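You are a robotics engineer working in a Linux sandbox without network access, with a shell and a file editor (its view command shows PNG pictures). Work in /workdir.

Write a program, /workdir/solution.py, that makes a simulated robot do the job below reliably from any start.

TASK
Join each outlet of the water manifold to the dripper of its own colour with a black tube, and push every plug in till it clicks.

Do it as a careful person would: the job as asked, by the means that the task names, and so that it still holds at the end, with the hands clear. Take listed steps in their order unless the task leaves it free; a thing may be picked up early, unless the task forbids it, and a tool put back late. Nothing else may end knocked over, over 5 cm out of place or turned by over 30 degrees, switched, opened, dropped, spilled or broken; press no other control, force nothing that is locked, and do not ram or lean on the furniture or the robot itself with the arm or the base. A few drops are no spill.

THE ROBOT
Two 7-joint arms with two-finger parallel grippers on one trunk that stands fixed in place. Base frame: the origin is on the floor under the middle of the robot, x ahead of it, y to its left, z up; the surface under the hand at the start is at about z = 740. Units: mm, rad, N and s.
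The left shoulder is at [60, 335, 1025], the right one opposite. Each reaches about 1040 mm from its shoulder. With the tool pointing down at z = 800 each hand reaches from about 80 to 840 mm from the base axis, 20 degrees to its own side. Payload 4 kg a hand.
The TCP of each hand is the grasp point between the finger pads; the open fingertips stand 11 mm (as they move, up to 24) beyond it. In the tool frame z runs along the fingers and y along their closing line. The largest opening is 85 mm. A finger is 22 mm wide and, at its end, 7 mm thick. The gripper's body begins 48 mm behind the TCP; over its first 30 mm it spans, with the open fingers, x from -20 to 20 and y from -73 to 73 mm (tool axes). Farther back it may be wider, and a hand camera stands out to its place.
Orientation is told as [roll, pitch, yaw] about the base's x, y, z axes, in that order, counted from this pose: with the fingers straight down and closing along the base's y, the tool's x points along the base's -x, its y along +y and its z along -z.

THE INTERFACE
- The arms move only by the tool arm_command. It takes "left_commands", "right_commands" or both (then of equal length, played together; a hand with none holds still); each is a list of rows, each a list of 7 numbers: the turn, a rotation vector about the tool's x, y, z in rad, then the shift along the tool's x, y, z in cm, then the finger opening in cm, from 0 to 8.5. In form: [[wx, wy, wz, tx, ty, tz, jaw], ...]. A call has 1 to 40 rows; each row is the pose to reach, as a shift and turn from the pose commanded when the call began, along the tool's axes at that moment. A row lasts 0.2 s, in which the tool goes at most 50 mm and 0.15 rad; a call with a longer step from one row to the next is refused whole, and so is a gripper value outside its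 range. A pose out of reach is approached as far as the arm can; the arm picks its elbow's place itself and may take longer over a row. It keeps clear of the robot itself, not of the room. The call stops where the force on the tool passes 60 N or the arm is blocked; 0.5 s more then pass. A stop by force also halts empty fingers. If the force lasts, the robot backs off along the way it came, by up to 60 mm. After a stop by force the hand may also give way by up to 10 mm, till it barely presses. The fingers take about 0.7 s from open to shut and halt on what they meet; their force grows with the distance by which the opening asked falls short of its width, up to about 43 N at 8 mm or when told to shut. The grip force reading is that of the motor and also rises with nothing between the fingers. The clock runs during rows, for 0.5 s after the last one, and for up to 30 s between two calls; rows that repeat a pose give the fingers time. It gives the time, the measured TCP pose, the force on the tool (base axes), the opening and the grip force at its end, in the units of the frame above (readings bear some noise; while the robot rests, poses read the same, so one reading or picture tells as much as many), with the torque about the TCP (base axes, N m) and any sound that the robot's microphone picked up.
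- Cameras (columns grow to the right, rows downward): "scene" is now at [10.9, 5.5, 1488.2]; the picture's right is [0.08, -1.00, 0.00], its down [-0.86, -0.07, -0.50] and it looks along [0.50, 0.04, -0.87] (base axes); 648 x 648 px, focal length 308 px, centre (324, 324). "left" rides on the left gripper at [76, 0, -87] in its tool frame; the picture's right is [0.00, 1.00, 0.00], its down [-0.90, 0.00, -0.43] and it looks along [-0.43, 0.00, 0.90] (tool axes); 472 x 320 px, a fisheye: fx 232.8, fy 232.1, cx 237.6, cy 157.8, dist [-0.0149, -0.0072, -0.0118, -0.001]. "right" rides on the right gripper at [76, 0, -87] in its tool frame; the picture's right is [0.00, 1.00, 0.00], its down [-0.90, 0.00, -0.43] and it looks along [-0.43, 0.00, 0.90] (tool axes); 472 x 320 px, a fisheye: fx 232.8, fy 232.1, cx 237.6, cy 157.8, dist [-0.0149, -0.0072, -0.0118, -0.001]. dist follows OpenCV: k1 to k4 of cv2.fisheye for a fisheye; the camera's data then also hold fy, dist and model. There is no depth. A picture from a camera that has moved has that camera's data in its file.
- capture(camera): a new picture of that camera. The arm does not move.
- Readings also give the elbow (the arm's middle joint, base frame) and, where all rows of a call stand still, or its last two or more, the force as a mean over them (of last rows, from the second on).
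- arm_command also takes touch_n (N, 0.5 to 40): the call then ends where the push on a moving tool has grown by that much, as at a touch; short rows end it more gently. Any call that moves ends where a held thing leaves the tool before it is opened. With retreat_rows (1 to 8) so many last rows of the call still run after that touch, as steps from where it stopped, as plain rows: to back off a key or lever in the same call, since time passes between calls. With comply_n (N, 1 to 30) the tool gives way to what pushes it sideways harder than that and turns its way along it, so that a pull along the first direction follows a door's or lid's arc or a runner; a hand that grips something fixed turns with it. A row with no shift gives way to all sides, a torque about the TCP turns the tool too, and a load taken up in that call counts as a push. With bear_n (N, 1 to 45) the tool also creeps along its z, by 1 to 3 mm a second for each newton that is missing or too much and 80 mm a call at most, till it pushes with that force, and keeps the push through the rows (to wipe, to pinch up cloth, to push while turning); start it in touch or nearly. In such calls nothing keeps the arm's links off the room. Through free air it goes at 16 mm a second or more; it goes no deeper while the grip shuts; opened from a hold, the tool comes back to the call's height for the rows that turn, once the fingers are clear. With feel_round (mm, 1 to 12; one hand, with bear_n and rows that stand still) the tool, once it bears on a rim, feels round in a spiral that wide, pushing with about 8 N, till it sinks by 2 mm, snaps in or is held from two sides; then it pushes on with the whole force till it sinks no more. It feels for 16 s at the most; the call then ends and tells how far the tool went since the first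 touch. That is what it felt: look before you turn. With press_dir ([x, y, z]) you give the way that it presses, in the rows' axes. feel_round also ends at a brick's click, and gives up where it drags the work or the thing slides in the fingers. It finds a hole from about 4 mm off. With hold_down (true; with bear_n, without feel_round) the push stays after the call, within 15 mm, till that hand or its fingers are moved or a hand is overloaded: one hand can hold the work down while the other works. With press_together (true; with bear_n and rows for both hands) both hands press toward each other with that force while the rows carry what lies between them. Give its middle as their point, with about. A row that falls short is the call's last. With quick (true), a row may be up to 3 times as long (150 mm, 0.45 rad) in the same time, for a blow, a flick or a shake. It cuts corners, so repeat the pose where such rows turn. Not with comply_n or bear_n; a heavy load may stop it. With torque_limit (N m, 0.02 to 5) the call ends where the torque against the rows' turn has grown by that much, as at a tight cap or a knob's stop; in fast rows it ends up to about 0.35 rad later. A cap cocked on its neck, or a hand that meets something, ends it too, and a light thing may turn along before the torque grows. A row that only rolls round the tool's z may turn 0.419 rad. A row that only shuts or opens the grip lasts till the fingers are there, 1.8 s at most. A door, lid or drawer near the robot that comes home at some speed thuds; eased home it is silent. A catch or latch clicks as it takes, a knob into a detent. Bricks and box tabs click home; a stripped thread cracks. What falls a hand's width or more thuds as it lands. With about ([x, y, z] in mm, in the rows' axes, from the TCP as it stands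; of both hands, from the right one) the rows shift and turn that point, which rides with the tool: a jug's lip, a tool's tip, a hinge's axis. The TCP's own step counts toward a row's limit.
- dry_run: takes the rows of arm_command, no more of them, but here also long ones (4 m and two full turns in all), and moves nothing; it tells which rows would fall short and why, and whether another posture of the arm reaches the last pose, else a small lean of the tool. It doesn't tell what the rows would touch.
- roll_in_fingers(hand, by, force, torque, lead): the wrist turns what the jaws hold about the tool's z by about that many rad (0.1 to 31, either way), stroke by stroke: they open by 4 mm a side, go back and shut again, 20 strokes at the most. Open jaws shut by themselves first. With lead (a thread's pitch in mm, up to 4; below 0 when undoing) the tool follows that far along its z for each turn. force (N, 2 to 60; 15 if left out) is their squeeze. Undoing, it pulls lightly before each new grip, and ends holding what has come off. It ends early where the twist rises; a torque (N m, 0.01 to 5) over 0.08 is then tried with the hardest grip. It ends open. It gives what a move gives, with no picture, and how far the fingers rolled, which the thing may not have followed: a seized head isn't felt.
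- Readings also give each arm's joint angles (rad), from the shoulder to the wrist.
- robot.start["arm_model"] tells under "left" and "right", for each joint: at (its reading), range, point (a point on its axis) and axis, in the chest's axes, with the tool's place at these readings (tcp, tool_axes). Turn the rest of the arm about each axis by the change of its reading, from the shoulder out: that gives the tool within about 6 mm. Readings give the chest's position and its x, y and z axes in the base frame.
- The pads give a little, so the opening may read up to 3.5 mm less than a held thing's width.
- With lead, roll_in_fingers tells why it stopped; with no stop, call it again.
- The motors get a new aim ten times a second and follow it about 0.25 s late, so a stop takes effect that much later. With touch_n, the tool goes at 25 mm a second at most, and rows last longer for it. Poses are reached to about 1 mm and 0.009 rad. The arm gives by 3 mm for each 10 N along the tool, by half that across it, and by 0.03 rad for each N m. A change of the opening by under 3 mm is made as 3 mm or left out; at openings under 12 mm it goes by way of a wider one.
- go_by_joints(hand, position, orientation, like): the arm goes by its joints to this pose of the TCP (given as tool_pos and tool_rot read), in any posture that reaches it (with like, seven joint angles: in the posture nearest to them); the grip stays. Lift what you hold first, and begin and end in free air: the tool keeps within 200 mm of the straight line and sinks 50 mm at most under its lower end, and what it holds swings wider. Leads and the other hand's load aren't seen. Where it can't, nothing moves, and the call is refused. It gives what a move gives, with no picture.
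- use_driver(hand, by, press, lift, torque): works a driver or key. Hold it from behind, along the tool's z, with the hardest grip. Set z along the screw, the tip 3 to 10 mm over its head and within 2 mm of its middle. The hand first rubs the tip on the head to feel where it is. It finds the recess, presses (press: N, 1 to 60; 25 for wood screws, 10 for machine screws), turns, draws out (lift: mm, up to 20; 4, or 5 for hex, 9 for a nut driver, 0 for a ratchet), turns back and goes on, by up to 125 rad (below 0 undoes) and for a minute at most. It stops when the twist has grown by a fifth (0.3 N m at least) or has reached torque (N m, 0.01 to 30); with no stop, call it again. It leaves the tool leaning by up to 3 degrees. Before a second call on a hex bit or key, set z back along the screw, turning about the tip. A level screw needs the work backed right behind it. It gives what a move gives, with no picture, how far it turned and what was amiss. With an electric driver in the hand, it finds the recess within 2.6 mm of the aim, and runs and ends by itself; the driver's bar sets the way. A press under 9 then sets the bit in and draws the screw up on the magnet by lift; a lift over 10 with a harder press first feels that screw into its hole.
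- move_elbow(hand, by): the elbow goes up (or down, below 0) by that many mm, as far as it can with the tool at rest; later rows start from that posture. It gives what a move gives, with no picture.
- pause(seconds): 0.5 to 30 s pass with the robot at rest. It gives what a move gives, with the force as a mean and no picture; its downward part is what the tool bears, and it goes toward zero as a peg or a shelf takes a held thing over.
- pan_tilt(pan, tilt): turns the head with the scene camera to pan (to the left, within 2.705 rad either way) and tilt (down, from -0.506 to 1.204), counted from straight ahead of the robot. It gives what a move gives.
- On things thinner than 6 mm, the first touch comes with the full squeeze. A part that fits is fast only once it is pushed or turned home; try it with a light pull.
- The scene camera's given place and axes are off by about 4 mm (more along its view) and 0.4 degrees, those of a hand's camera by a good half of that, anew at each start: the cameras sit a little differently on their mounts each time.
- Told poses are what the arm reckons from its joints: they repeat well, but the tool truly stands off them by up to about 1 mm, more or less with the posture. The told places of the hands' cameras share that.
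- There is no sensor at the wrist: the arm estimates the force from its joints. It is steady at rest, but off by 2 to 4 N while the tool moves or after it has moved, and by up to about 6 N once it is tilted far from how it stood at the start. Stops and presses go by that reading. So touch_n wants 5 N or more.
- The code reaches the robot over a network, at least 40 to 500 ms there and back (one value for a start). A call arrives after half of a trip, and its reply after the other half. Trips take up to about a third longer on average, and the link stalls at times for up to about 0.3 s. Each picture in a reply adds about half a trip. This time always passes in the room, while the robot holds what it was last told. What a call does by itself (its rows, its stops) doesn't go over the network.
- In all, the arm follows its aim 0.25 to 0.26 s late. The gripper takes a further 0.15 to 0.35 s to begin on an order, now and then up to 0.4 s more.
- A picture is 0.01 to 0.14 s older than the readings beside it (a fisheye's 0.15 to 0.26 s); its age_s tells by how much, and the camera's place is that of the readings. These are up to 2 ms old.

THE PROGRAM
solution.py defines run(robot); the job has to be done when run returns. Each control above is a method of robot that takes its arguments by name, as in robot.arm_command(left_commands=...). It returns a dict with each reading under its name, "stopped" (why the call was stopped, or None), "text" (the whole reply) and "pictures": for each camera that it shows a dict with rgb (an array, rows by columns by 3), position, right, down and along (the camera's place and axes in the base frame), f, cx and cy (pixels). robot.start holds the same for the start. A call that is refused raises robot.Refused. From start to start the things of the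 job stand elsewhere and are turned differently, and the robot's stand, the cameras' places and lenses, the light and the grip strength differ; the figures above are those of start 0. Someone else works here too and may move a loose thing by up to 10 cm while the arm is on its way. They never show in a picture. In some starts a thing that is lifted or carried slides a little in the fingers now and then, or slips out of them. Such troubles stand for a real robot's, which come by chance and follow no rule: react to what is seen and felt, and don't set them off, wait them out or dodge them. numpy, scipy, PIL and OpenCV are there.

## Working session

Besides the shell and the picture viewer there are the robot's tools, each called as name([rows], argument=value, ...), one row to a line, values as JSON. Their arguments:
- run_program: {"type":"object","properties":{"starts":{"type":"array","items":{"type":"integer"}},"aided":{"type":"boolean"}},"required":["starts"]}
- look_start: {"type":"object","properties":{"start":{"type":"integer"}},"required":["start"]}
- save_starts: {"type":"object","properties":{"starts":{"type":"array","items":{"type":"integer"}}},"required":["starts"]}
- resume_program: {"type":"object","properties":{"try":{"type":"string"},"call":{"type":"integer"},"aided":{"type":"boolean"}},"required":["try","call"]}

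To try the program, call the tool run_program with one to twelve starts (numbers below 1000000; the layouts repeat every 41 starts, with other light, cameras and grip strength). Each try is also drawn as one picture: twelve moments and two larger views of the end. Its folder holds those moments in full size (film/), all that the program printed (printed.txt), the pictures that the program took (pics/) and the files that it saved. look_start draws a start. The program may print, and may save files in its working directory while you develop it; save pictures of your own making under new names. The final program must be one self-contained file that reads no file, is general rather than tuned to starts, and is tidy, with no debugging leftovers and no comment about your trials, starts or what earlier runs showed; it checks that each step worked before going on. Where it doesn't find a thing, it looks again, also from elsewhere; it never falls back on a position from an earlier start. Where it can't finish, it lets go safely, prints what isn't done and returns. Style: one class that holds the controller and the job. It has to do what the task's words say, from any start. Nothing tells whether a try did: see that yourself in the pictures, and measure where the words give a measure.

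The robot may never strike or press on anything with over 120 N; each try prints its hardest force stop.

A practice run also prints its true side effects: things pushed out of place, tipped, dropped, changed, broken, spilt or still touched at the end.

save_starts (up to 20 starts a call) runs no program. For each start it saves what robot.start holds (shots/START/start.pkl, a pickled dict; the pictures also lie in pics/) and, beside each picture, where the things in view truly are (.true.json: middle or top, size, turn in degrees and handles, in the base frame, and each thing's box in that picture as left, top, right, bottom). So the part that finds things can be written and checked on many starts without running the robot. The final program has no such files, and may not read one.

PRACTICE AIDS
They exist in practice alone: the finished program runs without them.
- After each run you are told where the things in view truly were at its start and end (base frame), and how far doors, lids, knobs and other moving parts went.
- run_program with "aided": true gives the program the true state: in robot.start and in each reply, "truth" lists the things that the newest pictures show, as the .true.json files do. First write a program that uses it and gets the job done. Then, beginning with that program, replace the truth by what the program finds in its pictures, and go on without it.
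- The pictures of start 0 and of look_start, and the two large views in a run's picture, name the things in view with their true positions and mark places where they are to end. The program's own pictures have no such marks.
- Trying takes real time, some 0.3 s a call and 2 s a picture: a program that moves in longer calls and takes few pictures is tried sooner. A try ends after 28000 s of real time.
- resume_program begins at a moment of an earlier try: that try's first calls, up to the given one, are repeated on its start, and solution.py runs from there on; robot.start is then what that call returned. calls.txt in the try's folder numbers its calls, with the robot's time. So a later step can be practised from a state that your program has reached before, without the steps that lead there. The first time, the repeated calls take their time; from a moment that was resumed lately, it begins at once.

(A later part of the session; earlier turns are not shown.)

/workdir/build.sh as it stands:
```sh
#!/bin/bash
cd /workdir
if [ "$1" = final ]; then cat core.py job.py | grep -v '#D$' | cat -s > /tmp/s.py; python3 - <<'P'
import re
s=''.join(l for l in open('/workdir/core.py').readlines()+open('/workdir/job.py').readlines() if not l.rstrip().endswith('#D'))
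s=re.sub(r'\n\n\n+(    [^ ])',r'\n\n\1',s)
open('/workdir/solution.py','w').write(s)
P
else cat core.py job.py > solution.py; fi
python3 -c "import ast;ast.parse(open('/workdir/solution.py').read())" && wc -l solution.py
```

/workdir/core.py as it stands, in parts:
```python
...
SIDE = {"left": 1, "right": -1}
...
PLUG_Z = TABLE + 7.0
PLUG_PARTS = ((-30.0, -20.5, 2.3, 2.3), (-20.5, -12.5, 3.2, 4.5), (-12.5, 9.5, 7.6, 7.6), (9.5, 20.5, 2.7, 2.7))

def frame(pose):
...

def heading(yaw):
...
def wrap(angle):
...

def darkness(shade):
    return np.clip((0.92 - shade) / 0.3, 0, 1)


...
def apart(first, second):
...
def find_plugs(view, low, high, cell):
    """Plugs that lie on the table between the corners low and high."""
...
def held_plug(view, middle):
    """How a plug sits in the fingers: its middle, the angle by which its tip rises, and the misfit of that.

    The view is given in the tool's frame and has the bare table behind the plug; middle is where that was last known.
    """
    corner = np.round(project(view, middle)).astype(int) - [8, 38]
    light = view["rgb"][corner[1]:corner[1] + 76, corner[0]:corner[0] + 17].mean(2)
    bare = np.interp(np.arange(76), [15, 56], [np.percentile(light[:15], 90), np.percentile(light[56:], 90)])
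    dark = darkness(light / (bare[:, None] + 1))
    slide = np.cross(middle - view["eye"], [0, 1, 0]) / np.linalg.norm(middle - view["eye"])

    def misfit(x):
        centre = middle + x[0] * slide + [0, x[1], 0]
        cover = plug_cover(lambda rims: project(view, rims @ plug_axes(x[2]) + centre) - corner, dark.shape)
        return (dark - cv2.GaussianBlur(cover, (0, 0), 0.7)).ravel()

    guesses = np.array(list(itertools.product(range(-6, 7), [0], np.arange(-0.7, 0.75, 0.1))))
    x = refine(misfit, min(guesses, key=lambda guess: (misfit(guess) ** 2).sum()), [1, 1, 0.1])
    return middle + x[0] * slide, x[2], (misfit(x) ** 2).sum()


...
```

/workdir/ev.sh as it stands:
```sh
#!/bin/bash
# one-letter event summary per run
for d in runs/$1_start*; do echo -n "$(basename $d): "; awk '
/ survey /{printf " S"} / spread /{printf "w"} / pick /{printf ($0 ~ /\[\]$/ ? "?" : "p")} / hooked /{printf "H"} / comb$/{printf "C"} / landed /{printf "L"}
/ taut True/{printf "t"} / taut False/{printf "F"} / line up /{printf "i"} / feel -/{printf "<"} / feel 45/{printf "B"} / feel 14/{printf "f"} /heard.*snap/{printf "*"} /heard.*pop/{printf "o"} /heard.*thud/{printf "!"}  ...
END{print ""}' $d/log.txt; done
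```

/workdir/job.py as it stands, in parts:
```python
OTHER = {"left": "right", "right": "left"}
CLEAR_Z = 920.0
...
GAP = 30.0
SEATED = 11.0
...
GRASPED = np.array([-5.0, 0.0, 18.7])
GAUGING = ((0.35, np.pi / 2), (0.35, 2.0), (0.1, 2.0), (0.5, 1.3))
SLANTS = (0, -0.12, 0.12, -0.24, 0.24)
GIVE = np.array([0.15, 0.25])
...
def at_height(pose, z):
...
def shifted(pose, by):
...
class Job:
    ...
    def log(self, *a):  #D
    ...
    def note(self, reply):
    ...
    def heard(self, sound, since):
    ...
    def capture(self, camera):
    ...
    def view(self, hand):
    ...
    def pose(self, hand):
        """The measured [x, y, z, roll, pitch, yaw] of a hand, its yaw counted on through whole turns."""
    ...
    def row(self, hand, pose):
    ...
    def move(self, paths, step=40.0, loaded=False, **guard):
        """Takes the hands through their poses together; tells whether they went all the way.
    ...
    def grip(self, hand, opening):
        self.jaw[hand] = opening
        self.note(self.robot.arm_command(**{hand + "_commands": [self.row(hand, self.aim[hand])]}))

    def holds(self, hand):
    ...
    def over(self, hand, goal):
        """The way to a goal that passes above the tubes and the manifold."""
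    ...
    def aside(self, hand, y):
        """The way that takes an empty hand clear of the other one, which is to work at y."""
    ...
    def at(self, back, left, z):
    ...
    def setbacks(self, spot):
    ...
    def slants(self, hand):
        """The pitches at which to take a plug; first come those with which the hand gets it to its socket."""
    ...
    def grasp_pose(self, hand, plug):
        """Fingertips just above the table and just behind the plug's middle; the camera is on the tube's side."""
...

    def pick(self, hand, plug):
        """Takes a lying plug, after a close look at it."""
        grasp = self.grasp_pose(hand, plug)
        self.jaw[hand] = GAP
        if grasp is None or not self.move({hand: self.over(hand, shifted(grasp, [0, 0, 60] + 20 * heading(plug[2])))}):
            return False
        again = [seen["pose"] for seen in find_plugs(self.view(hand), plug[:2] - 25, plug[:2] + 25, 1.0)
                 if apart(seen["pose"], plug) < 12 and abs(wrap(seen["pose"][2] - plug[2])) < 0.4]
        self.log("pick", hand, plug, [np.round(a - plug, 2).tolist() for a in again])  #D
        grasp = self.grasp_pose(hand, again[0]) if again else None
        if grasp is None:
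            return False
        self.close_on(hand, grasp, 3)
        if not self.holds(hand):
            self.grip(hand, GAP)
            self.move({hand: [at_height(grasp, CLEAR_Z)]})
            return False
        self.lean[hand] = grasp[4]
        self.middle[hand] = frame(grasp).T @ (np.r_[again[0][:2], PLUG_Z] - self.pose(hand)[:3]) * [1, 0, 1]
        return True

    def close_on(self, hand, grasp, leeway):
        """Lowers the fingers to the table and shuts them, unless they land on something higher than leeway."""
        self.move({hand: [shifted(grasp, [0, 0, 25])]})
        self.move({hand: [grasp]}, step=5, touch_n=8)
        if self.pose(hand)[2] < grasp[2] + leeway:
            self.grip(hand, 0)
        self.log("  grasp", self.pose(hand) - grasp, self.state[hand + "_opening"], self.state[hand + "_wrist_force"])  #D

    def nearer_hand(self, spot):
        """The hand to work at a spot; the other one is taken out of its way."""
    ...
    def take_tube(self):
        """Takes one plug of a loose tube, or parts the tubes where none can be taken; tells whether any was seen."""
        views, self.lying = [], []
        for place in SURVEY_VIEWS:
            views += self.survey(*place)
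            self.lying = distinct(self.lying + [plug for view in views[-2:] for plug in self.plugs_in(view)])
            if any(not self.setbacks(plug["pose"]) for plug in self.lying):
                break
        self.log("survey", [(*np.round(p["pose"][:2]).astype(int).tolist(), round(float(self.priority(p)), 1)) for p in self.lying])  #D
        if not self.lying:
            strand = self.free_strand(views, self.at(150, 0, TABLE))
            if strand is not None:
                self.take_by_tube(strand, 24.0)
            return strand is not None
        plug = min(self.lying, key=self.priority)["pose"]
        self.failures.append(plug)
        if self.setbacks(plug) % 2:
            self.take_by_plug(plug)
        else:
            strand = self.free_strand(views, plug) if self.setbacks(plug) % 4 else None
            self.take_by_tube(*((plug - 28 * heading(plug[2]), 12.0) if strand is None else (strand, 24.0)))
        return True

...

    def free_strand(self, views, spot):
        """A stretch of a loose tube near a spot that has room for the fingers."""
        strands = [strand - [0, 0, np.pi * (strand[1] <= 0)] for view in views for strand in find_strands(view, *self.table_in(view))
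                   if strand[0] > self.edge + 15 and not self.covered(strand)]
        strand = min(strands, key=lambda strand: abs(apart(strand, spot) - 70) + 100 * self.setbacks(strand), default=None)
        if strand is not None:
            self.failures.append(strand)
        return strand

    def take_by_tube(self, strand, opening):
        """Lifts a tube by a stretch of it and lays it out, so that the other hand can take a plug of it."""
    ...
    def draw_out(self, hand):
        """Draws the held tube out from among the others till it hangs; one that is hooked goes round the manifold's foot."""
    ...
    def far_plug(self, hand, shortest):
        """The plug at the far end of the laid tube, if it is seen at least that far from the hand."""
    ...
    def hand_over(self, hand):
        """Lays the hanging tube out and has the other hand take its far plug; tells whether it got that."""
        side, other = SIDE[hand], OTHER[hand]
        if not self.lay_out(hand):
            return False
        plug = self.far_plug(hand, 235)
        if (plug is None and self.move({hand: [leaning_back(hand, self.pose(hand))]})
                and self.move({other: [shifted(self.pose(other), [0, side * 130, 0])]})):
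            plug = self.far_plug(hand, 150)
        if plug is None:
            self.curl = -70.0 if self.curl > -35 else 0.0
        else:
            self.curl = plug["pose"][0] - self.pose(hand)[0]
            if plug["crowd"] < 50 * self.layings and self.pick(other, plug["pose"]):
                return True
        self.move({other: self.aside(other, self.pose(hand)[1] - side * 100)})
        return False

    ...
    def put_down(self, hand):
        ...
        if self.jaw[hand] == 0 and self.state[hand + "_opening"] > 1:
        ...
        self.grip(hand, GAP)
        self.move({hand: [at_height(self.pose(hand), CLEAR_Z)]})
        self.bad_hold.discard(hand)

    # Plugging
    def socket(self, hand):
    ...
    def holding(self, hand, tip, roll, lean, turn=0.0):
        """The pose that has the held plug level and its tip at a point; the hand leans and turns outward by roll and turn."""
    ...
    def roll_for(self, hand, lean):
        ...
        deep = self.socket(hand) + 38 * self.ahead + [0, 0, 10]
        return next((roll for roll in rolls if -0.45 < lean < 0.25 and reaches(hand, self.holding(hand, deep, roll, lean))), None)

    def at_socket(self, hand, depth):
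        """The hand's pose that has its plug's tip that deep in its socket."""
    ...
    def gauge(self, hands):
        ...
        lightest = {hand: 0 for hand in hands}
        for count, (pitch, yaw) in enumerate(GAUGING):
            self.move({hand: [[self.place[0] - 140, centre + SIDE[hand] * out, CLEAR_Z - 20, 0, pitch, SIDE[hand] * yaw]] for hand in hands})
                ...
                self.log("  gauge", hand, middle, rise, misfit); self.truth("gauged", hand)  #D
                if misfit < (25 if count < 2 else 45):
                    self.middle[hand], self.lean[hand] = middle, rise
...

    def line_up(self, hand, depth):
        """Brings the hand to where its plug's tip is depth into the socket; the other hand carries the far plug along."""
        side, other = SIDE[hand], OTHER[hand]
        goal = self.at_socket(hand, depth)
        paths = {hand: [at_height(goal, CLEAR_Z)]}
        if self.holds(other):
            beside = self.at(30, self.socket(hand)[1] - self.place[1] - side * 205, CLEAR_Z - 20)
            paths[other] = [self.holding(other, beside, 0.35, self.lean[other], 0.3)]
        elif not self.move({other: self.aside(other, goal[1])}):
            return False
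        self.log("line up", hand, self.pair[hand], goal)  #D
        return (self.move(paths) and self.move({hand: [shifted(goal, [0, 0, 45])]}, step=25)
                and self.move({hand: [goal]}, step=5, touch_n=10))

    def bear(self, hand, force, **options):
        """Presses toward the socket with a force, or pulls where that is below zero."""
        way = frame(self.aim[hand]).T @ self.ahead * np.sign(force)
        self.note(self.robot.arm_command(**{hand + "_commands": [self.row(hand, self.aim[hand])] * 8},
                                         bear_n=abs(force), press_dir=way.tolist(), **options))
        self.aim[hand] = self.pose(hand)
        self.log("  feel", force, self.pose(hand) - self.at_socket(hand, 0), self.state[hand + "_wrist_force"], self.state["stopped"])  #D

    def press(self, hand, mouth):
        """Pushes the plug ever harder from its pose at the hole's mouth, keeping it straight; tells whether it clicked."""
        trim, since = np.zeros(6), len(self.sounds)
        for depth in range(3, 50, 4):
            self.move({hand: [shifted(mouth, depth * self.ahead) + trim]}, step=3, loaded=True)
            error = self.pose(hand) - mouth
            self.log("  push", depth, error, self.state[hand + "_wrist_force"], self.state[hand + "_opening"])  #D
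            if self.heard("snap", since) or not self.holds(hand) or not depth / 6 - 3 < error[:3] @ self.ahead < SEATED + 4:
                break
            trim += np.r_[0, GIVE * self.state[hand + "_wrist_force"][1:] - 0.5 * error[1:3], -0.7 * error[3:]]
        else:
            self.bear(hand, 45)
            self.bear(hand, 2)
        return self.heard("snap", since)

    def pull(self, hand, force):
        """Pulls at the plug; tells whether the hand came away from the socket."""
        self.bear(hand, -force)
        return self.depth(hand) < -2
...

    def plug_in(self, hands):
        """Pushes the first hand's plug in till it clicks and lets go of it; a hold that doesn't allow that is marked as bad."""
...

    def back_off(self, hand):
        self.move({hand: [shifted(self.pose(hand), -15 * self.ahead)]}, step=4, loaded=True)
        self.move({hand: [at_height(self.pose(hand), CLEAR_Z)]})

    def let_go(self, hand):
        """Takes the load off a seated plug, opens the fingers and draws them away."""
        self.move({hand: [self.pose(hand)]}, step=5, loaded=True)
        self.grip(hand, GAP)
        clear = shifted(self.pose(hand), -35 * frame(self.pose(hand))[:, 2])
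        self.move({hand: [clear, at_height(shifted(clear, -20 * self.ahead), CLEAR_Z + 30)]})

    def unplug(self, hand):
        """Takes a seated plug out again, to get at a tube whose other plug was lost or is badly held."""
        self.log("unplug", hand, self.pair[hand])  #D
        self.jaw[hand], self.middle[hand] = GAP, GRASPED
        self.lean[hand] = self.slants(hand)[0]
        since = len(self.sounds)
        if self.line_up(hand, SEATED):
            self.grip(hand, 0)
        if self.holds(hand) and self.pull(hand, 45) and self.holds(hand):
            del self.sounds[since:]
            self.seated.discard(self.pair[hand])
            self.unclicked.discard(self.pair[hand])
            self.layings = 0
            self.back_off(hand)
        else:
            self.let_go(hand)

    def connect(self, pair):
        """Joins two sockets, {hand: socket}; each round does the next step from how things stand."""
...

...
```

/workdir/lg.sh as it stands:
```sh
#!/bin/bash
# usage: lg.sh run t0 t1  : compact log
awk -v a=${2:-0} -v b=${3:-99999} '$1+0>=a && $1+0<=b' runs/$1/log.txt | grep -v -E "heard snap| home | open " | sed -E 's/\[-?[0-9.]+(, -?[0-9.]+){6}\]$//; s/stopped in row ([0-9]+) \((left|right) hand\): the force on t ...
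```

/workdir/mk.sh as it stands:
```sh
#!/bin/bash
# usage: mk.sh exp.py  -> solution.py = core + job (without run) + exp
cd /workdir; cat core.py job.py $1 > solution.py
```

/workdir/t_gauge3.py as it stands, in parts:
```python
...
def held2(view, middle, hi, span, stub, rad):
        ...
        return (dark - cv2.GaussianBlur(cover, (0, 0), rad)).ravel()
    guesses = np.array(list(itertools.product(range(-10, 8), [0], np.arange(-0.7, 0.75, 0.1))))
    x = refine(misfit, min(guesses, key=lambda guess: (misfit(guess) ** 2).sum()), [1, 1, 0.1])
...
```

```bash
cd /workdir && cp job.py job_v029.py && cp core.py core_v029.py && python3 - <<'E'
import re
c=open('core.py').read()
def rep(s,a,b):
    assert s.count(a)==1,(s.count(a),a)
    return s.replace(a,b)
c=rep(c,"PLUG_PARTS = ((-30.0,","PLUG_PARTS = ((-45.0,")
c=rep(c,'''def darkness(shade):
    return np.clip((0.92 - shade) / 0.3, 0, 1)''','''def darkness(shade, onset=0.92):
    return np.clip((onset - shade) / 0.3, 0, 1)''')
c=rep(c,'''    dark = darkness(light / (bare[:, None] + 1))
    slide = np.cross(middle - view["eye"], [0, 1, 0]) / np.linalg.norm(middle - view["eye"])

    def misfit(x):
        centre = middle + x[0] * slide + [0, x[1], 0]
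''','''    dark = darkness(light / (bare[:, None] + 1), 0.85)

    def misfit(x):
        centre = middle + [x[0], x[1], 0]
''')
c=rep(c,"itertools.product(range(-6, 7), [0],","itertools.product(range(-10, 8), [0],")
c=rep(c,"return middle + x[0] * slide, x[2],","return middle + [x[0], 0, 0], x[2],")
open('core.py','w').write(c)

j=open('job.py').read()
a=j.index("    def pick(self, hand, plug):"); b=j.index("    def close_on(")
j=j[:a]+'''    def look_closely(self, hand, plug):
        """The pose of a lying plug as the hand sees it from just above; None if it isn't there."""
        grasp = self.grasp_pose(hand, plug)
        self.jaw[hand] = GAP
        if grasp is None or not self.move({hand: self.over(hand, shifted(grasp, [0, 0, 60] + 20 * heading(plug[2])))}):
            return None
        again = [seen["pose"] for seen in find_plugs(self.view(hand), plug[:2] - 25, plug[:2] + 25, 1.0)
                 if apart(seen["pose"], plug) < 12 and abs(wrap(seen["pose"][2] - plug[2])) < 0.4]
        self.log("pick", hand, plug, [np.round(a - plug, 2).tolist() for a in again])  #D
        return again[0] if again else None

    def pick(self, hand, plug):
        grasp = None if plug is None else self.grasp_pose(hand, plug)
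        if grasp is None:
            return False
        self.close_on(hand, grasp, 3)
        if not self.holds(hand):
            self.grip(hand, GAP)
            self.move({hand: [at_height(grasp, CLEAR_Z)]})
            return False
        self.lean[hand] = grasp[4]
        self.middle[hand] = frame(grasp).T @ (np.r_[plug[:2], PLUG_Z] - self.pose(hand)[:3]) * [1, 0, 1]
        return True

'''+j[b:]
a=j.index("        if self.setbacks(plug) % 2:\n"); b=j.index("    def free_strand(")
j=j[:a]+'''        strand = None if self.setbacks(plug) % 2 else self.free_strand(views, plug)
        if strand is None:
            self.take_by_plug(plug)
        else:
            self.take_by_tube(strand, 24.0)
        return True

    def take_by_plug(self, spot):
        """Takes a plug and draws its tube out; one that leaves the fingers no room is lifted by the tube behind it."""
        hand = self.nearer_hand(spot)
        plug = self.look_closely(hand, spot)
        if plug is None:
            self.failures += [spot, spot]
        elif not self.pick(hand, plug):
            self.take_by_tube(plug - 28 * heading(plug[2]), 12.0)
        else:
            across = [(other["pose"] - plug)[:2] @ heading(plug[2] + np.pi / 2)[:2] for other in self.lying
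                      if 25 < apart(other["pose"], plug) < 60]
            self.curl, self.layings = -SIDE[hand] * 30.0 * np.sign(sum(np.sign(across))), 0
            if self.draw_out(hand):
                self.failures.pop()
            elif self.holds(hand):
                self.bad_hold.add(hand)

'''+j[b:]
j=rep(j,'self.pick(other, plug["pose"]):','self.pick(other, self.look_closely(other, plug["pose"])):')
j=rep(j,"self.far_plug(hand, 150)","self.far_plug(hand, 140)")
j=rep(j,"if -0.45 < lean < 0.25","if -0.55 < lean < 0.25")
j=rep(j,"if misfit < (25 if count < 2 else 45):","if misfit < (20, 22, 35, np.inf)[count]:")
a=j.index("    def line_up("); b=j.index("    def plug_in(")
j=j[:a]+'''    def line_up(self, hand, depth):
        """Brings the hand to where its plug's tip is depth into the socket; the other hand carries the far plug along.

        Where the tube of the dripper above hangs over an outlet, the plug comes in from the side and pushes it away.
        """
        side, other = SIDE[hand], OTHER[hand]
        goal, column = self.at_socket(hand, depth), self.pair[hand][1]
        overhung = self.holds(hand) and (1, column) in self.seated and (0, column - side) not in self.seated
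        entry = shifted(goal, overhung * side * 50 * heading(self.place[2] + np.pi / 2))
        paths = {hand: [at_height(entry, CLEAR_Z)]}
        if self.holds(other):
            beside = self.at(30, self.socket(hand)[1] - self.place[1] - side * 205, CLEAR_Z - 20)
            paths[other] = [self.holding(other, beside, 0.35, self.lean[other], 0.3)]
        elif not self.move({other: self.aside(other, goal[1])}):
            return False
        self.log("line up", hand, self.pair[hand], goal, overhung)  #D
        return (self.move(paths) and self.move({hand: [shifted(entry, [0, 0, 45])]}, step=25)
                and self.move({hand: [entry, goal]}, step=5, touch_n=10))

    def take_from_socket(self, hand, depth):
        """Grips a plug whose tip is that deep in its socket; tells whether the hand has it."""
        self.jaw[hand], self.middle[hand], self.lean[hand] = GAP, GRASPED, self.slants(hand)[0]
        if self.line_up(hand, depth):
            self.grip(hand, 0)
        return self.holds(hand)

    def bear(self, hand, force, **options):
        """Presses toward the socket with a force, or pulls where that is below zero."""
        way = frame(self.aim[hand]).T @ self.ahead * np.sign(force)
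        self.note(self.robot.arm_command(**{hand + "_commands": [self.row(hand, self.aim[hand])] * 8},
                                         bear_n=abs(force), press_dir=way.tolist(), **options))
        self.aim[hand] = self.pose(hand)
        self.log("  feel", force, self.pose(hand) - self.at_socket(hand, 0), self.state[hand + "_wrist_force"], self.state["stopped"])  #D

    def unload(self, hand):
        self.move({hand: [self.pose(hand)]}, step=5, loaded=True)

    def press(self, hand, mouth, since):
        """Pushes the plug ever harder from its pose at the hole's mouth, keeping it straight; tells whether it clicked."""
        trim = np.zeros(6)
        for depth in range(3, 60, 4):
            if self.heard("snap", since) or not self.move({hand: [shifted(mouth, depth * self.ahead) + trim]}, step=3, loaded=True):
                break
            error = self.pose(hand) - mouth
            self.log("  push", depth, error, self.state[hand + "_wrist_force"], self.state[hand + "_opening"])  #D
            if not self.holds(hand) or not depth / 6 - 3 < error[:3] @ self.ahead < SEATED + 4:
                break
            trim += np.r_[0, GIVE * self.state[hand + "_wrist_force"][1:] - 0.5 * error[1:3], -0.7 * error[3:]]
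        return self.heard("snap", since)

    def sticks(self, hand):
        """Tells whether the plug stays in its socket under a light pull."""
        self.unload(hand)
        depth = self.depth(hand)
        self.move({hand: [shifted(self.pose(hand), -12 * self.ahead)]}, step=3, loaded=True)
        self.log("  tug", depth, self.depth(hand), self.state[hand + "_wrist_force"])  #D
        return self.depth(hand) > depth - 8

    def pull_out(self, hand):
        """Pulls hard at the plug; tells whether it came out with the hand."""
        since = len(self.sounds)
        for force in (-45, -45, 2):
            self.bear(hand, force)
            if self.depth(hand) < -2 or self.heard("pop", since):
                del self.sounds[since:]
                return self.holds(hand)
        return False

    def insert(self, hand, feeling):
        """Pushes the lined-up plug home, gripping it afresh where it sticks part way; tells whether it is in."""
        mouth, since = self.at_socket(hand, 0), len(self.sounds)
        if feeling:
            self.bear(hand, 14, feel_round=7)
            self.bear(hand, 2)
            mouth[1:3] = self.pose(hand)[1:3]
        for _ in range(3):
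            if self.press(hand, mouth, since):
                return True
            if self.holds(hand) and not self.sticks(hand):
                return False
            depth = np.clip(self.depth(hand), 3, 6)
            self.let_go(hand)
            self.capture("scene")  #D
            if not self.take_from_socket(hand, depth):
                return False
            mouth = self.at_socket(hand, 0)
        if self.pull_out(hand):
            return False
        self.unclicked.add(self.pair[hand])
        return True

'''+j[b:]
a=j.index("    def back_off("); b=j.index("    def connect(")
j=j[:a]+'''    def back_off(self, hand):
        if not self.holds(hand):
            self.let_go(hand)
            return
        self.move({hand: [shifted(self.pose(hand), -15 * self.ahead)]}, step=4, loaded=True)
        self.move({hand: [at_height(self.pose(hand), CLEAR_Z)]}, touch_n=15)

    def let_go(self, hand):
        """Takes the load off a plug in its socket, opens the fingers and draws them away."""
        self.unload(hand)
        self.grip(hand, GAP)
        clear = shifted(self.pose(hand), -35 * frame(self.pose(hand))[:, 2])
        self.move({hand: [clear, at_height(shifted(clear, -20 * self.ahead), CLEAR_Z + 30)]})

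    def unplug(self, hand):
        """Takes a seated plug out again, to get at a tube whose other plug was lost or is badly held."""
        self.log("unplug", hand, self.pair[hand])  #D
        if self.take_from_socket(hand, SEATED) and self.pull_out(hand):
            self.seated.discard(self.pair[hand])
            self.unclicked.discard(self.pair[hand])
            self.layings = 0
            self.back_off(hand)
        else:
            self.let_go(hand)

'''+j[b:]
open('job.py','w').write(j)
E
sed -i 's|/ feel -/{printf "<"}|/ tug /{printf "~"} / feel -/{printf "<"}|' ev.sh; ./build.sh; grep -n "def plug_in" -A 22 job.py
```

```text
1136 solution.py
656:    def plug_in(self, hands):
657-        """Pushes the first hand's plug in till it clicks and lets go of it; a hold that doesn't allow that is marked as bad."""
658-        hand = hands[0]
659-        for attempt in range(3):
660-            self.gauge(hands)
661-            unfit = [each for each in hands if not self.holds(each)] or [
662-                each for each in hands if self.roll_for(each, self.lean[each]) is None]
663-            if unfit:
664-                self.bad_hold.add(unfit[0])
665-                return
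666-            if self.line_up(hand, -8) and all(map(self.holds, hands)) and self.insert(hand, attempt > 0):
667-                self.seated.add(self.pair[hand])
668-                self.let_go(hand)
669-                self.capture("scene")  #D
670-                return
671-            self.capture(hand); self.capture("scene")  #D
672-            self.back_off(hand)
673-        self.bad_hold.add(hand)
674-
675-    def back_off(self, hand):
676-        if not self.holds(hand):
677-            self.let_go(hand)
678-            return
```

```bash
cd /workdir && python3 - <<'E'
j=open('job.py').read()
def rep(s,a,b):
    assert s.count(a)==1,(s.count(a),a)
    return s.replace(a,b)
j=rep(j,'''        self.jaw[hand], self.middle[hand], self.lean[hand] = GAP, GRASPED, self.slants(hand)[0]
''','''        self.jaw[hand], self.middle[hand] = GAP, GRASPED
        self.lean[hand] = self.slants(hand)[0]
''')
j=rep(j,'''        self.jaw[hand] = opening
        self.note(''','''        self.jaw[hand] = opening
        self.bad_hold.discard(hand)
        self.note(''')
j=rep(j,'''        self.move({hand: [at_height(self.pose(hand), CLEAR_Z)]})
        self.bad_hold.discard(hand)
''','''        self.move({hand: [at_height(self.pose(hand), CLEAR_Z)]})
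''')
j=rep(j,"GAUGING = ((0.35, np.pi / 2), (0.35, 2.0), (0.1, 2.0), (0.5, 1.3))","GAUGING = ((0.35, np.pi / 2, 20), (0.35, 2.0, 22), (0.1, 2.0, 35), (0.5, 1.3, np.inf))")
j=rep(j,"for count, (pitch, yaw) in enumerate(GAUGING):","for pitch, yaw, tolerance in GAUGING:")
j=rep(j,"if misfit < (20, 22, 35, np.inf)[count]:","if misfit < tolerance:")
open('job.py','w').write(j)
E
cat > exp.py <<'E'


_press, _plug_in = Job.press, Job.plug_in
def press(self, hand, mouth, since):
    k = self.pairs.index(self.pair)
    self.cnt = getattr(self, "cnt", {})
    n = self.cnt[self.pair[hand]] = self.cnt.get(self.pair[hand], 0) + 1
    limit = {0: 1, 1: 3, 2: 0, 3: 1, 4: 0, 5: 1}[k]
    if n <= limit:
        self.log("EXP short press", n)
        for depth in range(3, 20 if k != 3 else 12, 4):
            self.move({hand: [shifted(mouth, depth * self.ahead)]}, step=3, loaded=True)
            self.log("  push", depth, self.pose(hand) - mouth, self.state[hand + "_wrist_force"])
            if self.heard("snap", since): break
        return self.heard("snap", since)
    return _press(self, hand, mouth, since)
def plug_in(self, hands):
    if len(hands) == 1 and self.pairs.index(self.pair) == 2 and not getattr(self, "spoil", 0):
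        self.spoil = 1
        self.bad_hold.add(hands[0])
        return
    _plug_in(self, hands)
Job.press, Job.plug_in = press, plug_in
E
./mk.sh exp.py
```

```text
(no output)
```

run_program(starts=[24,14,10,5])

```text
start 24: the program ran to its end; ended at 1387 s after 685 calls; force stops 0; side effects: none; picture: runs/031_start24/film.png
truly, at the start (base frame, mm): drip tube middle [397.0, 356.0, 743.0]; tube plug middle [292.0, 363.0, 747.0], turned -82.0 degrees; tube plug middle [297.0, 321.0, 747.0], turned -82.0 degrees; drip tube middle [453.0, 161.0, 743.0]; tube plug middle [363.0, 215.0, 747.0], turned -109.0 degrees; tube plug middle [349.0, 176.0, 747.0], turned -109.0 degrees; drip tube middle [495.0, 90.0, 743.0]; tube plug middle [395.0, 122.0, 747.0], turned -96.0 degrees; tube plug middle [391.0, 80.0, 747.0], turned -96.0 degrees; drip tube middle [411.0, -15.0, 743.0]; tube plug middle [328.0, 50.0, 747.0], turned -117.0 degrees; tube plug middle [309.0, 13.0, 747.0], turned -117.0 degrees; drip tube middle [497.0, -99.0, 743.0]; tube plug middle [399.0, -60.0, 747.0], turned -100.0 degrees; tube plug middle [393.0, -98.0, 747.0], turned -103.0 degrees; drip tube middle [388.0, -233.0, 743.0]
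truly, at the end (base frame, mm): drip tube middle [442.0, -48.0, 793.0]; tube plug middle [495.0, -145.0, 774.0], turned 89.0 degrees; tube plug middle [565.0, 7.0, 844.0], turned 90.0 degrees; drip tube middle [445.0, 136.0, 785.0]; tube plug middle [565.0, 83.0, 844.0], turned 89.0 degrees; tube plug middle [495.0, 235.0, 774.0], turned 91.0 degrees; drip tube middle [442.0, -17.0, 791.0]; tube plug middle [565.0, -69.0, 844.0], turned 89.0 degrees; tube plug middle [493.0, 82.0, 774.0], turned 91.0 degrees; drip tube middle [449.0, 222.0, 778.0]; tube plug middle [565.0, 235.0, 844.0], turned 89.0 degrees; tube plug middle [495.0, 159.0, 774.0], turned 90.0 degrees; drip tube middle [446.0, -118.0, 775.0]; tube plug middle [495.0, -69.0, 774.0], turned 89.0 degrees; tube plug middle [565.0, -145.0, 844.0], turned 90.0 degrees; drip tube middle [441.0, 102.0, 796.0]
time 1387.0 seated 12

start 14: the program crashed; ended at 2403 s after 997 calls; force stops 0; side effects: drip tube b is still touched; picture: runs/031_start14/film.png
truly, at the start (base frame, mm): drip tube middle [648.0, 484.0, 743.0]; tube plug middle [548.0, 452.0, 747.0], turned -61.0 degrees; tube plug middle [569.0, 415.0, 747.0], turned -61.0 degrees; drip tube middle [564.0, 260.0, 743.0]; tube plug middle [458.0, 265.0, 747.0], turned -81.0 degrees; tube plug middle [465.0, 224.0, 747.0], turned -81.0 degrees; drip tube middle [670.0, 169.0, 743.0]; tube plug middle [570.0, 190.0, 747.0], turned -77.0 degrees; tube plug middle [579.0, 149.0, 747.0], turned -77.0 degrees; drip tube middle [667.0, 44.0, 743.0]; tube plug middle [575.0, 91.0, 747.0], turned -105.0 degrees; tube plug middle [564.0, 51.0, 747.0], turned -105.0 degrees; drip tube middle [633.0, -67.0, 745.0]; tube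 plug middle [553.0, -69.0, 747.0], turned -85.0 degrees; tube plug middle [557.0, -110.0, 747.0], turned -85.0 degrees; drip tube middle [576.0, -265.0, 743.0]
truly, at the end (base frame, mm): drip tube middle [594.0, 155.0, 788.0]; tube plug middle [645.0, 57.0, 774.0], turned 89.0 degrees; drip tube middle [593.0, 276.0, 788.0]; drip tube middle [513.0, 288.0, 756.0]; tube plug middle [640.0, 283.0, 772.0], turned 92.0 degrees; tube plug middle [506.0, 344.0, 748.0], turned -163.0 degrees; drip tube middle [604.0, 41.0, 776.0]; tube plug middle [645.0, 133.0, 774.0], turned 89.0 degrees; tube plug middle [715.0, -19.0, 844.0], turned 91.0 degrees; drip tube middle [600.0, -83.0, 788.0]; tube plug middle [715.0, -95.0, 844.0], turned 90.0 degrees; tube plug middle [645.0, -19.0, 774.0], turned 90.0 degrees; drip tube middle [481.0, 248.0, 995.0]; tube plug middle [491.0, 333.0, 1120.0], turned -175.0 degrees
time cap

start 10: the program ran to its end; ended at 2118 s after 825 calls; force stops 0; side effects: none; picture: runs/031_start10/film.png
truly, at the start (base frame, mm): drip tube middle [493.0, 326.0, 743.0]; tube plug middle [396.0, 367.0, 747.0], turned -101.0 degrees; tube plug middle [388.0, 326.0, 747.0], turned -101.0 degrees; drip tube middle [606.0, 210.0, 781.0]; tube plug middle [513.0, 221.0, 747.0], turned -86.0 degrees; tube plug middle [516.0, 179.0, 747.0], turned -86.0 degrees; drip tube middle [521.0, 130.0, 743.0]; tube plug middle [418.0, 108.0, 747.0], turned -67.0 degrees; tube plug middle [434.0, 69.0, 747.0], turned -67.0 degrees; drip tube middle [599.0, -60.0, 743.0]; tube plug middle [500.0, -22.0, 747.0], turned -100.0 degrees; tube plug middle [493.0, -63.0, 747.0], turned -100.0 degrees; drip tube middle [496.0, -99.0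, 743.0]; tube plug middle [392.0, -76.0, 747.0], turned -87.0 degrees; tube plug middle [394.0, -118.0, 747.0], turned -88.0 degrees; drip tube middle [529.0, -213.0, 743.0]
truly, at the end (base frame, mm): drip tube middle [549.0, 117.0, 787.0]; tube plug middle [595.0, 8.0, 774.0], turned 88.0 degrees; tube plug middle [665.0, 159.0, 844.0], turned 89.0 degrees; drip tube middle [585.0, -1.0, 786.0]; tube plug middle [595.0, 83.0, 774.0], turned 90.0 degrees; tube plug middle [664.0, -70.0, 844.0], turned 92.0 degrees; drip tube middle [543.0, -50.0, 795.0]; tube plug middle [595.0, -145.0, 774.0], turned 89.0 degrees; tube plug middle [664.0, 7.0, 844.0], turned 91.0 degrees; drip tube middle [553.0, -154.0, 798.0]; tube plug middle [664.0, -145.0, 844.0], turned 91.0 degrees; tube plug middle [595.0, -69.0, 774.0], turned 90.0 degrees; drip tube middle [547.0, 140.0, 781.0]; tube plug middle [665.0, 83.0, 843.0], turned 89.0 degrees; tube plug middle [595.0, 235.0, 774.0], turned 90.0 degrees; drip tube middle [546.0, 240.0, 794.0]
time 2117.7 seated 12

start 5: the program ran to its end; ended at 1774 s after 857 calls; force stops 0; side effects: none; picture: runs/031_start5/film.png
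truly, at the start (base frame, mm): drip tube middle [519.0, 215.0, 743.0]; tube plug middle [416.0, 234.0, 747.0], turned -91.0 degrees; tube plug middle [415.0, 201.0, 747.0], turned -91.0 degrees; drip tube middle [441.0, 131.0, 743.0]; tube plug middle [345.0, 88.0, 747.0], turned -53.0 degrees; tube plug middle [370.0, 54.0, 747.0], turned -54.0 degrees; drip tube middle [556.0, -87.0, 743.0]; tube plug middle [460.0, -43.0, 747.0], turned -103.0 degrees; tube plug middle [451.0, -84.0, 747.0], turned -103.0 degrees; drip tube middle [474.0, -158.0, 745.0]; tube plug middle [373.0, -128.0, 747.0], turned -96.0 degrees; tube plug middle [370.0, -168.0, 747.0], turned -95.0 degrees; drip tube middle [453.0, -209.0, 745.0]; tube plug middle [353.0, -235.0, 748.0], turned -66.0 degrees; tube plug middle [360.0, -255.0, 747.0], turned -73.0 degrees; drip tube middle [528.0, -387.0, 743.0]
truly, at the end (base frame, mm): drip tube middle [496.0, -158.0, 787.0]; tube plug middle [545.0, -67.0, 774.0], turned 89.0 degrees; tube plug middle [615.0, -219.0, 844.0], turned 90.0 degrees; drip tube middle [496.0, -44.0, 782.0]; tube plug middle [544.0, -143.0, 774.0], turned 88.0 degrees; tube plug middle [615.0, 9.0, 843.0], turned 89.0 degrees; drip tube middle [495.0, 54.0, 777.0]; tube plug middle [545.0, 9.0, 774.0], turned 91.0 degrees; tube plug middle [615.0, 84.0, 844.0], turned 92.0 degrees; drip tube middle [500.0, -220.0, 787.0]; tube plug middle [615.0, -143.0, 844.0], turned 88.0 degrees; tube plug middle [545.0, -295.0, 774.0], turned 90.0 degrees; drip tube middle [495.0, 1.0, 789.0]; tube plug middle [545.0, 85.0, 774.0], turned 90.0 degrees; tube plug middle [615.0, -67.0, 844.0], turned 90.0 degrees; drip tube middle [490.0, -288.0, 797.0]
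time 1773.7 seated 12
```

```bash
cd /workdir && ./ev.sh 031; ./build.sh
```

```text
031_start10:  SpLpti~if*i*~oi SpLpti~if~if~DLpti*i~if*~i SpLpti*Uio<DLpti*i* SpLpti~if*i~if* SpHHD SpLpti*i* SpHHD S? SpwLpDLpti~if*i*~i OUio<HHLpti*i*
031_start14:  SpL?L?C!Lpti~if*i* SpLpti~if~if~DHLpti*i* SpLpti~i~i~i<DH!LLD SpHHD SpLptiiiDLptiiiDC!LptiiiDLptiiiDC!LptiiiDD SpLpti~if*i~if* SpLpti*i* SpwLpD
031_start24:  SpHLpti~if*i* SpLpti*~ii~if~i~i* SpLpti*Uio<DLptiiiD!Lpti*i* SpL?Lpti~if*i~if* SpLpti*i* SpLpti~if*i~i*
031_start5:  SpLpti~if*i~iUio<LpLpCLpti*i* S? SpLpti*i~i~i~i<if~i~i* SpLpti*Uio<DLpti*i* SpLpti~if*i~if* SpLpti*i* SpwD SwLLpDLLLpti~if*i~i*
1137 solution.py
```

```bash
cd /workdir && awk '$1+0>=100 && $1+0<=260' runs/031_start10/log.txt | sed -E 's/, /,/g' | cut -c1-150
```

```text
 104.5   grasp [0.5,0.07,0.3,-0.0,-0.01,0.0] 15.2 [0.9,-0.3,2.0]
 112.6   short left [377.27,274.35,920.08,0.0,0.0,1.57] [-0.27,-8.75,-0.38,0.0,-0.0,-0.0] stopped in row 22 (left hand): the force on the tool changed
 112.6   taut True 376.4 [0.0,-1.8,0.6] [-1.4,2.8,-1.5]
 114.2 state [] ['left','right'] []
 116.2   gauge left [-4.12,0.0,19.0] -0.02 14.94
 116.2   gauge right [-5.12,0.0,19.3] -0.05 6.36
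 116.2 line up left (0,4) [572.18,-64.96,792.54,-0.2,-0.02,-0.0] False
 126.6 EXP short press 1
 128.4   push 3 [2.92,0.08,-0.34,0.0,0.0,0.0] [-2.6,0.4,0.6]
 129.9   push 7 [4.42,-0.62,-0.34,0.0,0.01,0.0] [-6.2,2.3,1.3]
 131.3   push 11 [4.82,-0.62,-0.24,0.01,0.01,-0.0] [-12.1,3.0,2.6]
 132.7   push 15 [7.32,-0.42,-0.24,0.01,0.02,0.0] [-15.2,6.0,4.0]
 134.2   push 19 [7.82,-0.42,-0.14,0.01,0.02,-0.0] [-20.4,7.5,5.2]
 137.8   tug 7.82 -3.98 [1.4,-1.4,-0.1]
 151.0   gauge left [-3.25,0.0,19.0] -0.02 12.86
 151.0   gauge right [-4.81,0.0,19.3] -0.05 6.91
 151.0 line up left (0,4) [573.02,-64.96,792.55,-0.2,-0.02,-0.0] False
 176.1   feel 14 [8.88,0.68,2.05,0.01,0.13,-0.02] [1.6,-1.3,-0.2] stopped in row 8 (left hand): it sank and bears again,or is held from two sides; the
 178.6   feel 2 [8.98,0.68,2.15,0.01,0.14,-0.02] [-2.0,0.1,1.0] None
 180.0   push 3 [6.08,-0.5,-2.7,-0.01,-0.0,-0.0] [4.6,-4.1,-7.2] 14.8
 181.4   push 7 [6.18,-0.7,-2.5,0.0,0.0,-0.0] [-2.0,-0.7,-4.2] 14.8
 182.9   push 11 [6.28,-0.7,-2.4,0.01,0.01,-0.0] [-8.2,2.0,-2.1] 14.8
 184.3   push 15 [6.38,-0.7,-2.3,0.0,0.01,0.0] [-12.7,3.1,-1.1] 14.8
 185.8   push 19 [6.78,-0.7,-2.3,-0.0,0.01,-0.0] [-17.2,3.5,0.5] 14.8
 187.2   push 23 [7.58,-0.8,-2.5,0.01,0.01,-0.0] [-21.6,3.1,-0.3] 14.8
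 188.6   push 27 [9.48,-0.6,-2.3,-0.0,0.01,-0.0] [-23.4,1.4,-2.2] 14.8
 190.0 heard snap
 190.0   push 31 [12.28,-0.7,-2.4,0.0,0.01,-0.0] [-27.0,1.6,-1.7] 14.8
 195.9 state ['left'] ['right'] []
 204.4   gauge right [-4.41,0.0,19.3] -0.01 19.15
 206.6 line up right (1,5) [641.92,-144.88,863.27,0.0,-0.01,-0.0] False
 214.8 EXP short press 1
 216.6   push 3 [1.48,-0.5,-0.37,0.0,0.01,-0.0] [-5.8,-1.0,0.2]
 218.0   push 7 [2.48,-0.0,-0.47,0.0,0.01,-0.0] [-8.9,-2.7,1.7]
 219.4   push 11 [4.68,0.1,-0.37,0.0,0.02,0.0] [-15.7,-2.4,2.9]
 220.8   push 15 [5.58,0.3,0.13,-0.0,0.02,0.0] [-19.8,-2.8,5.6]
 222.3   push 19 [7.88,0.1,-0.07,-0.0,0.03,0.0] [-22.9,-2.7,5.1]
 223.9 heard snap
 225.7   tug 9.38 7.88 [18.8,3.7,-5.0]
 227.4 heard pop
 233.0 line up right (1,5) [655.47,-144.91,862.7,0.0,0.0,-0.0] False
 244.7 state ['left','right'] [] []
 244.7 state [] [] []
 249.8 survey [(390,-79,3.2),(514,221,1.3),(395,-118,3.3),(517,179,4.9),(435,69,3.3),(427,-234,3.5),(397,367,3.7),(389,326,3.7),(419,108,3.5),(443,-27
```

```bash
cd /workdir && ./lg.sh 031_start14 500 1330 170 | grep -v push
```

```text
 509.7   gauge left [-5.91,0.0,18.6] 0.55 75.01
 509.7   gauge right [-5.22,0.0,21.18] -0.11 7.8
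 511.7   gauge left [-5.03,0.0,18.6] -0.01 54.74
 513.1   gauge left [-4.89,0.0,18.6] -0.04 8.17
 513.1 line up left (0,2) [621.11,136.86,792.03,-0.2,-0.04,-0.0] False
 537.9   feel 14 [8.19,0.04,1.27,0.01,0.12,-0.0] [0.0,0.9,-2.0] stopped in row 8 (left hand): it sank and bears again,or is held from two sides; the commanded pose is now
 540.1   feel 2 [8.29,0.04,1.37,0.01,0.12,0.0] [-2.4,1.2,-1.0] None
 540.1 EXP short press 3
 549.2   tug 7.59 -4.11 [0.5,0.8,-1.5]
 557.0 state [] ['right'] ['left']
 557.0 put down left [610.1,137.0,920.0,-0.2,-0.03,-0.0] 14.8
 567.6 state [] ['right'] []
 579.5   short right [491.16,-70.8,1140.0,0.0,0.0,-1.57] [-22.16,0.6,-69.7,-0.0,-0.0,0.39] touch@13[-1.4,0.0,-0.3] 
 579.5 hooked -1.0
 635.7 spot [476.16,30.0] 78.02 curl -46.85
 650.1 landed [([486.88,50.47,1.74],327,0.0,0.5)]
 655.8 pick left [486.88,50.47,1.74] [[-0.14,1.23,-0.0]]
 660.2   grasp [0.36,0.63,-0.5,0.0,0.0,0.01] 16.0 [-0.3,-0.2,0.5]
 667.4   short left [523.63,110.34,920.17,-0.0,-0.0,1.57] [-0.53,-6.34,0.13,-0.0,-0.0,0.0] touch@22 [-0.6,-2.6,-0.9] 
 667.4   taut True 376.4 [-0.6,-2.6,-0.9] [-0.3,2.8,-0.6]
 668.9 state [] ['left','right'] []
 670.9   gauge left [-3.87,0.0,18.2] -0.01 72.95
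 670.9   gauge right [-6.45,0.0,21.18] 0.0 10.63
 672.9   gauge left [-3.6,0.0,18.2] -0.01 61.1
 674.2   gauge left [-4.09,0.0,18.2] -0.03 6.99
 674.2 line up left (0,2) [622.01,136.79,791.69,-0.2,-0.03,-0.0] False
 696.5 state ['left'] ['right'] []
 704.2   gauge right [-5.66,0.0,21.18] 0.01 9.08
 705.7 line up right (1,4) [691.15,-27.91,863.23,0.44,0.01,-0.0] False
 713.9 EXP short press 1
 724.0 state ['left','right'] [] []
 724.0 state [] [] []
 728.7 survey [(459,265,3.4),(570,190,0.3),(465,224,3.4),(569,415,3.6),(549,451,3.7),(580,149,2.2),(470,-280,8.7),(476,-264,8.0)]
 742.1 pick left [570.22,189.66,3.37] [[-0.03,-0.09,0.0]]
 746.9   grasp [-0.26,0.4,0.2,-0.0,-0.0,0.0] 14.8 [-0.9,0.1,-0.4]
 767.8 state [] ['left'] []
 773.4 spot [466.16,30.0] 77.04 curl -30.0
 787.1 landed [([431.91,40.63,4.44],302,0.0,0.4),([463.85,222.68,3.32],117,0.0,6.2),([456.88,262.55,3.31],83,0.0,6.9)]
 793.5 pick right [431.91,40.63,4.44] [[1.09,0.71,-0.02]]
 798.2   grasp [0.38,0.33,0.97,-0.0,0.0,0.0] 14.8 [-0.5,1.2,0.3]
 805.3   short right [494.89,-52.46,920.05,0.0,-0.0,-1.57] [-0.29,12.46,0.15,-0.0,-0.0,0.0] touch@21[-1.0,2.7,-0.2] 
 805.3   taut True 372.9 [-1.0,2.7,-0.2] [-0.1,-2.1,-0.8]
 806.7 state [] ['left','right'] []
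 808.1   gauge left [-5.76,0.0,18.9] -0.03 7.34
 808.1   gauge right [-4.68,0.0,23.57] -0.28 12.25
 808.1 line up left (0,0) [620.47,288.92,792.33,-0.2,-0.03,-0.0] False
 831.2   short left [671.47,289.65,799.41,-0.21,-0.12,0.01] [-34.37,-0.85,-7.71,0.01,0.11,-0.01] stopped in row 3 (left hand): the arm was blocked; the commanded pose is 
 834.0   tug 8.63 8.03 [19.6,-0.6,-7.8]
 838.5 line up left (0,0) [635.85,288.91,792.33,-0.2,0.0,-0.0] False
 859.2   short left [672.85,288.88,799.76,-0.21,-0.08,0.01] [-34.65,0.22,-6.96,0.01,0.1,-0.01] stopped in row 3 (left hand): the arm was blocked; the commanded pose is no
 862.0   tug 8.35 7.85 [20.0,-1.1,-0.4]
 866.4 line up left (0,0) [635.85,288.91,792.33,-0.2,0.0,-0.0] False
 886.7   short left [672.85,289.83,798.59,-0.21,-0.09,0.0] [-36.45,-0.83,-5.49,0.01,0.11,-0.01] stopped in row 3 (left hand): the arm was blocked; the commanded pose is n
 889.5   tug 6.55 5.95 [19.4,-2.1,-1.6]
 893.9 line up left (0,0) [635.8,288.91,792.33,-0.2,0.0,-0.0] False
 903.7   feel -45 [-5.95,1.19,4.87,-0.01,-0.06,0.0] [32.2,-2.0,-10.7] None
 906.0   short left [608.9,290.11,797.2,-0.21,-0.06,0.0] [13.1,-0.11,0.0,-0.01,-0.04,0.01] stopped in row 5 (left hand): the arm was blocked; the commanded pose is no [2.
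 907.3   short left [622.0,290.0,920.0,-0.22,-0.1,0.01] [-0.1,0.0,-122.6,-0.0,0.0,0.0] touch@1w [2.3,-1.0,-3.6] 
 908.7   short left [515.16,339.14,900.0,0.0,0.35,1.57] [85.54,-39.84,-81.9,-0.18,-0.36,-1.26] stopped in row 4 (left hand): the held thing left the tool; the commanded p
 908.7   short right [515.16,79.14,900.0,0.0,0.35,-1.57] [62.34,2.36,16.4,0.29,-0.51,1.02] stopped in row 4 (left hand): the held thing left the tool; the commanded p [-0
 908.7   gauge right [-12.18,0.0,23.57] 0.23 254.28
 913.9   gauge right [-5.04,0.0,23.57] -0.28 9.3
 913.9 state [] ['right'] ['left']
 913.9 put down left [515.2,338.2,899.3,0.0,0.35,2.0] 0.0
 916.4 state [] ['right'] []
 928.7   short right [491.16,79.2,1140.0,0.0,0.0,-1.57] [-27.36,1.6,-104.5,-0.0,-0.01,-0.18] touch@9 [1.6,5.9,-6.3] 
 928.7 hooked 1.0
 947.9   short right [585.16,343.17,790.0,0.0,0.0,-4.71] [-1.06,-160.37,3.6,-0.0,-0.01,0.0] None [0.7,1.8,0.3] 
 976.0   short right [491.16,182.8,1140.0,0.0,0.0,-1.57] [-19.36,1.4,-80.7,0.0,0.03,-0.82] None [0.4,1.9,0.0] 
 977.9 heard thud
 977.9   short right [491.16,-330.0,1140.0,0.0,0.0,-1.57] [-4.06,374.6,-20.1,0.0,0.01,-0.2] stopped in row 6 (right hand): the held thing left the tool; the commanded  [-
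 988.1 spot [466.16,-60.0] 75.86 curl -62.99
1001.8 landed [([469.95,-280.16,2.84],103,82.0,7.4),([485.02,-265.52,9.05],109,67.0,7.5)]
1006.8 landed [([470.66,-282.08,2.79],118,79.0,6.6),([476.35,-266.72,2.94],129,79.0,6.8)]
1011.5 state [] [] ['right']
1011.5 put down right [528.0,-385.1,790.7,-0.0,0.8,-1.57] 0.0
1014.3 state [] [] []
1019.5 survey [(457,271,3.4),(569,415,3.6),(463,224,4.7),(549,451,3.8),(510,274,3.0),(470,-280,9.0),(477,-264,7.7)]
1029.9 pick left [510.36,274.39,1.55] [[-1.72,3.62,-0.12]]
1033.5   short left [507.96,273.06,765.7,0.0,0.0,1.43] [-0.16,-0.06,2.6,0.0,0.0,-0.0] touch@7w [-1.6,0.5,2.6] 
1034.9   grasp [-1.36,-0.06,2.7,0.01,-0.0,-0.0] 14.8 [-3.3,0.8,4.5]
1051.5   short left [491.16,273.0,1140.0,0.0,0.0,1.57] [-9.06,1.6,-48.7,0.0,-0.01,-0.02] touch@11 [2.2,2.8,-6.5] 
1051.5 hooked 1.0
1083.8   short left [491.16,642.7,1140.0,0.0,0.0,1.57] [18.84,-10.4,-309.9,-0.0,0.02,-0.01] touch@4w [0.7,-5.1,-1.8] 
1083.8 hooked -1.0
1113.0   short left [585.16,-152.83,790.0,0.0,0.0,4.71] [-35.86,198.03,-3.6,0.0,0.04,0.03] touch@3w [1.0,5.4,-0.1] 
1116.9   short left [472.9,45.2,1061.74,0.0,0.0,2.4] [46.1,9.3,-236.54,0.01,0.05,2.36] touch@3w [1.3,5.5,-2.1] 
1116.9 state [] [] ['left']
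1116.9 put down left [519.0,54.5,825.2,0.01,0.05,4.76] 14.8
1139.4 state [] [] []
1143.8 survey [(617,432,3.6),(505,141,0.4),(493,172,0.4),(524,360,6.4),(560,495,3.9),(470,-279,9.0),(476,-264,8.0)]
1157.7 pick left [505.08,140.92,3.64] [[-0.64,-0.55,0.0]]
1162.3   grasp [0.07,-0.35,0.7,0.0,0.0,0.0] 14.8 [0.9,1.8,0.1]
1180.7 state [] ['left'] []
1186.7 spot [466.16,30.0] 77.08 curl 30.0
1200.6 landed [([489.89,35.76,5.24],305,0.0,0.5)]
1205.8 pick right [489.89,35.76,5.24] [[0.28,-0.61,0.01]]
1210.4   grasp [0.32,-0.05,-0.03,0.0,-0.0,-0.0] 15.1 [-1.5,1.9,0.6]
1217.8   short right [435.1,-51.93,920.03,-0.0,0.0,-1.57] [-0.5,9.73,0.57,-0.0,0.01,0.0] touch@22[-0.5,5.0,-0.3] 
1217.8   taut True 374.6 [-0.5,5.0,-0.3] [0.3,-2.0,-0.1]
1219.2 state [] ['left','right'] []
1220.6   gauge left [-5.66,0.0,19.4] -0.02 58.87
1220.6   gauge right [-3.4,0.0,22.45] -0.28 12.68
1222.6   gauge left [-5.03,0.0,19.4] -0.02 35.01
1224.0   gauge left [-5.49,0.0,19.4] -0.02 8.41
1224.0 line up left (0,0) [620.88,289.03,792.88,-0.2,-0.02,-0.0] False
1232.6   short left [620.88,289.03,792.88,-0.2,-0.02,-0.0] [-0.38,-0.13,12.72,0.0,-0.0,-0.0] touch@9w [-0.9,1.5,0.4] 
1244.1   gauge left [-5.39,0.0,19.4] 0.01 31.84
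1244.1   gauge right [-3.9,0.0,22.45] -0.27 16.22
1246.0   gauge left [-5.13,0.0,19.4] -0.02 34.79
1247.4   gauge left [-5.69,0.0,19.4] -0.03 7.84
1247.4 line up left (0,0) [620.63,289.03,792.85,-0.2,-0.03,-0.0] False
1256.2   short left [620.63,289.03,792.85,-0.2,-0.03,-0.0] [0.17,-0.33,12.45,-0.0,-0.01,-0.0] touch@10 [-1.0,0.9,1.6] 
1267.6   gauge left [-5.39,0.0,19.4] -0.02 39.83
1267.6   gauge right [-3.84,0.0,22.45] -0.28 13.26
1269.6   gauge left [-5.47,0.0,19.4] -0.01 22.75
1271.0   gauge left [-5.62,0.0,19.4] -0.02 8.55
1271.0 line up left (0,0) [620.93,289.04,792.93,-0.2,-0.02,-0.0] False
1279.6   short left [620.93,289.04,792.93,-0.2,-0.02,-0.0] [0.27,-0.04,12.17,-0.0,-0.01,-0.0] touch@9w [-0.8,0.3,0.7] 
1286.9 state [] ['right'] ['left']
1286.9 put down left [606.4,289.5,919.9,-0.2,-0.02,-0.0] 14.8
1297.2 state [] ['right'] []
1319.5 spot [466.16,30.0] 77.12 curl 54.79
```

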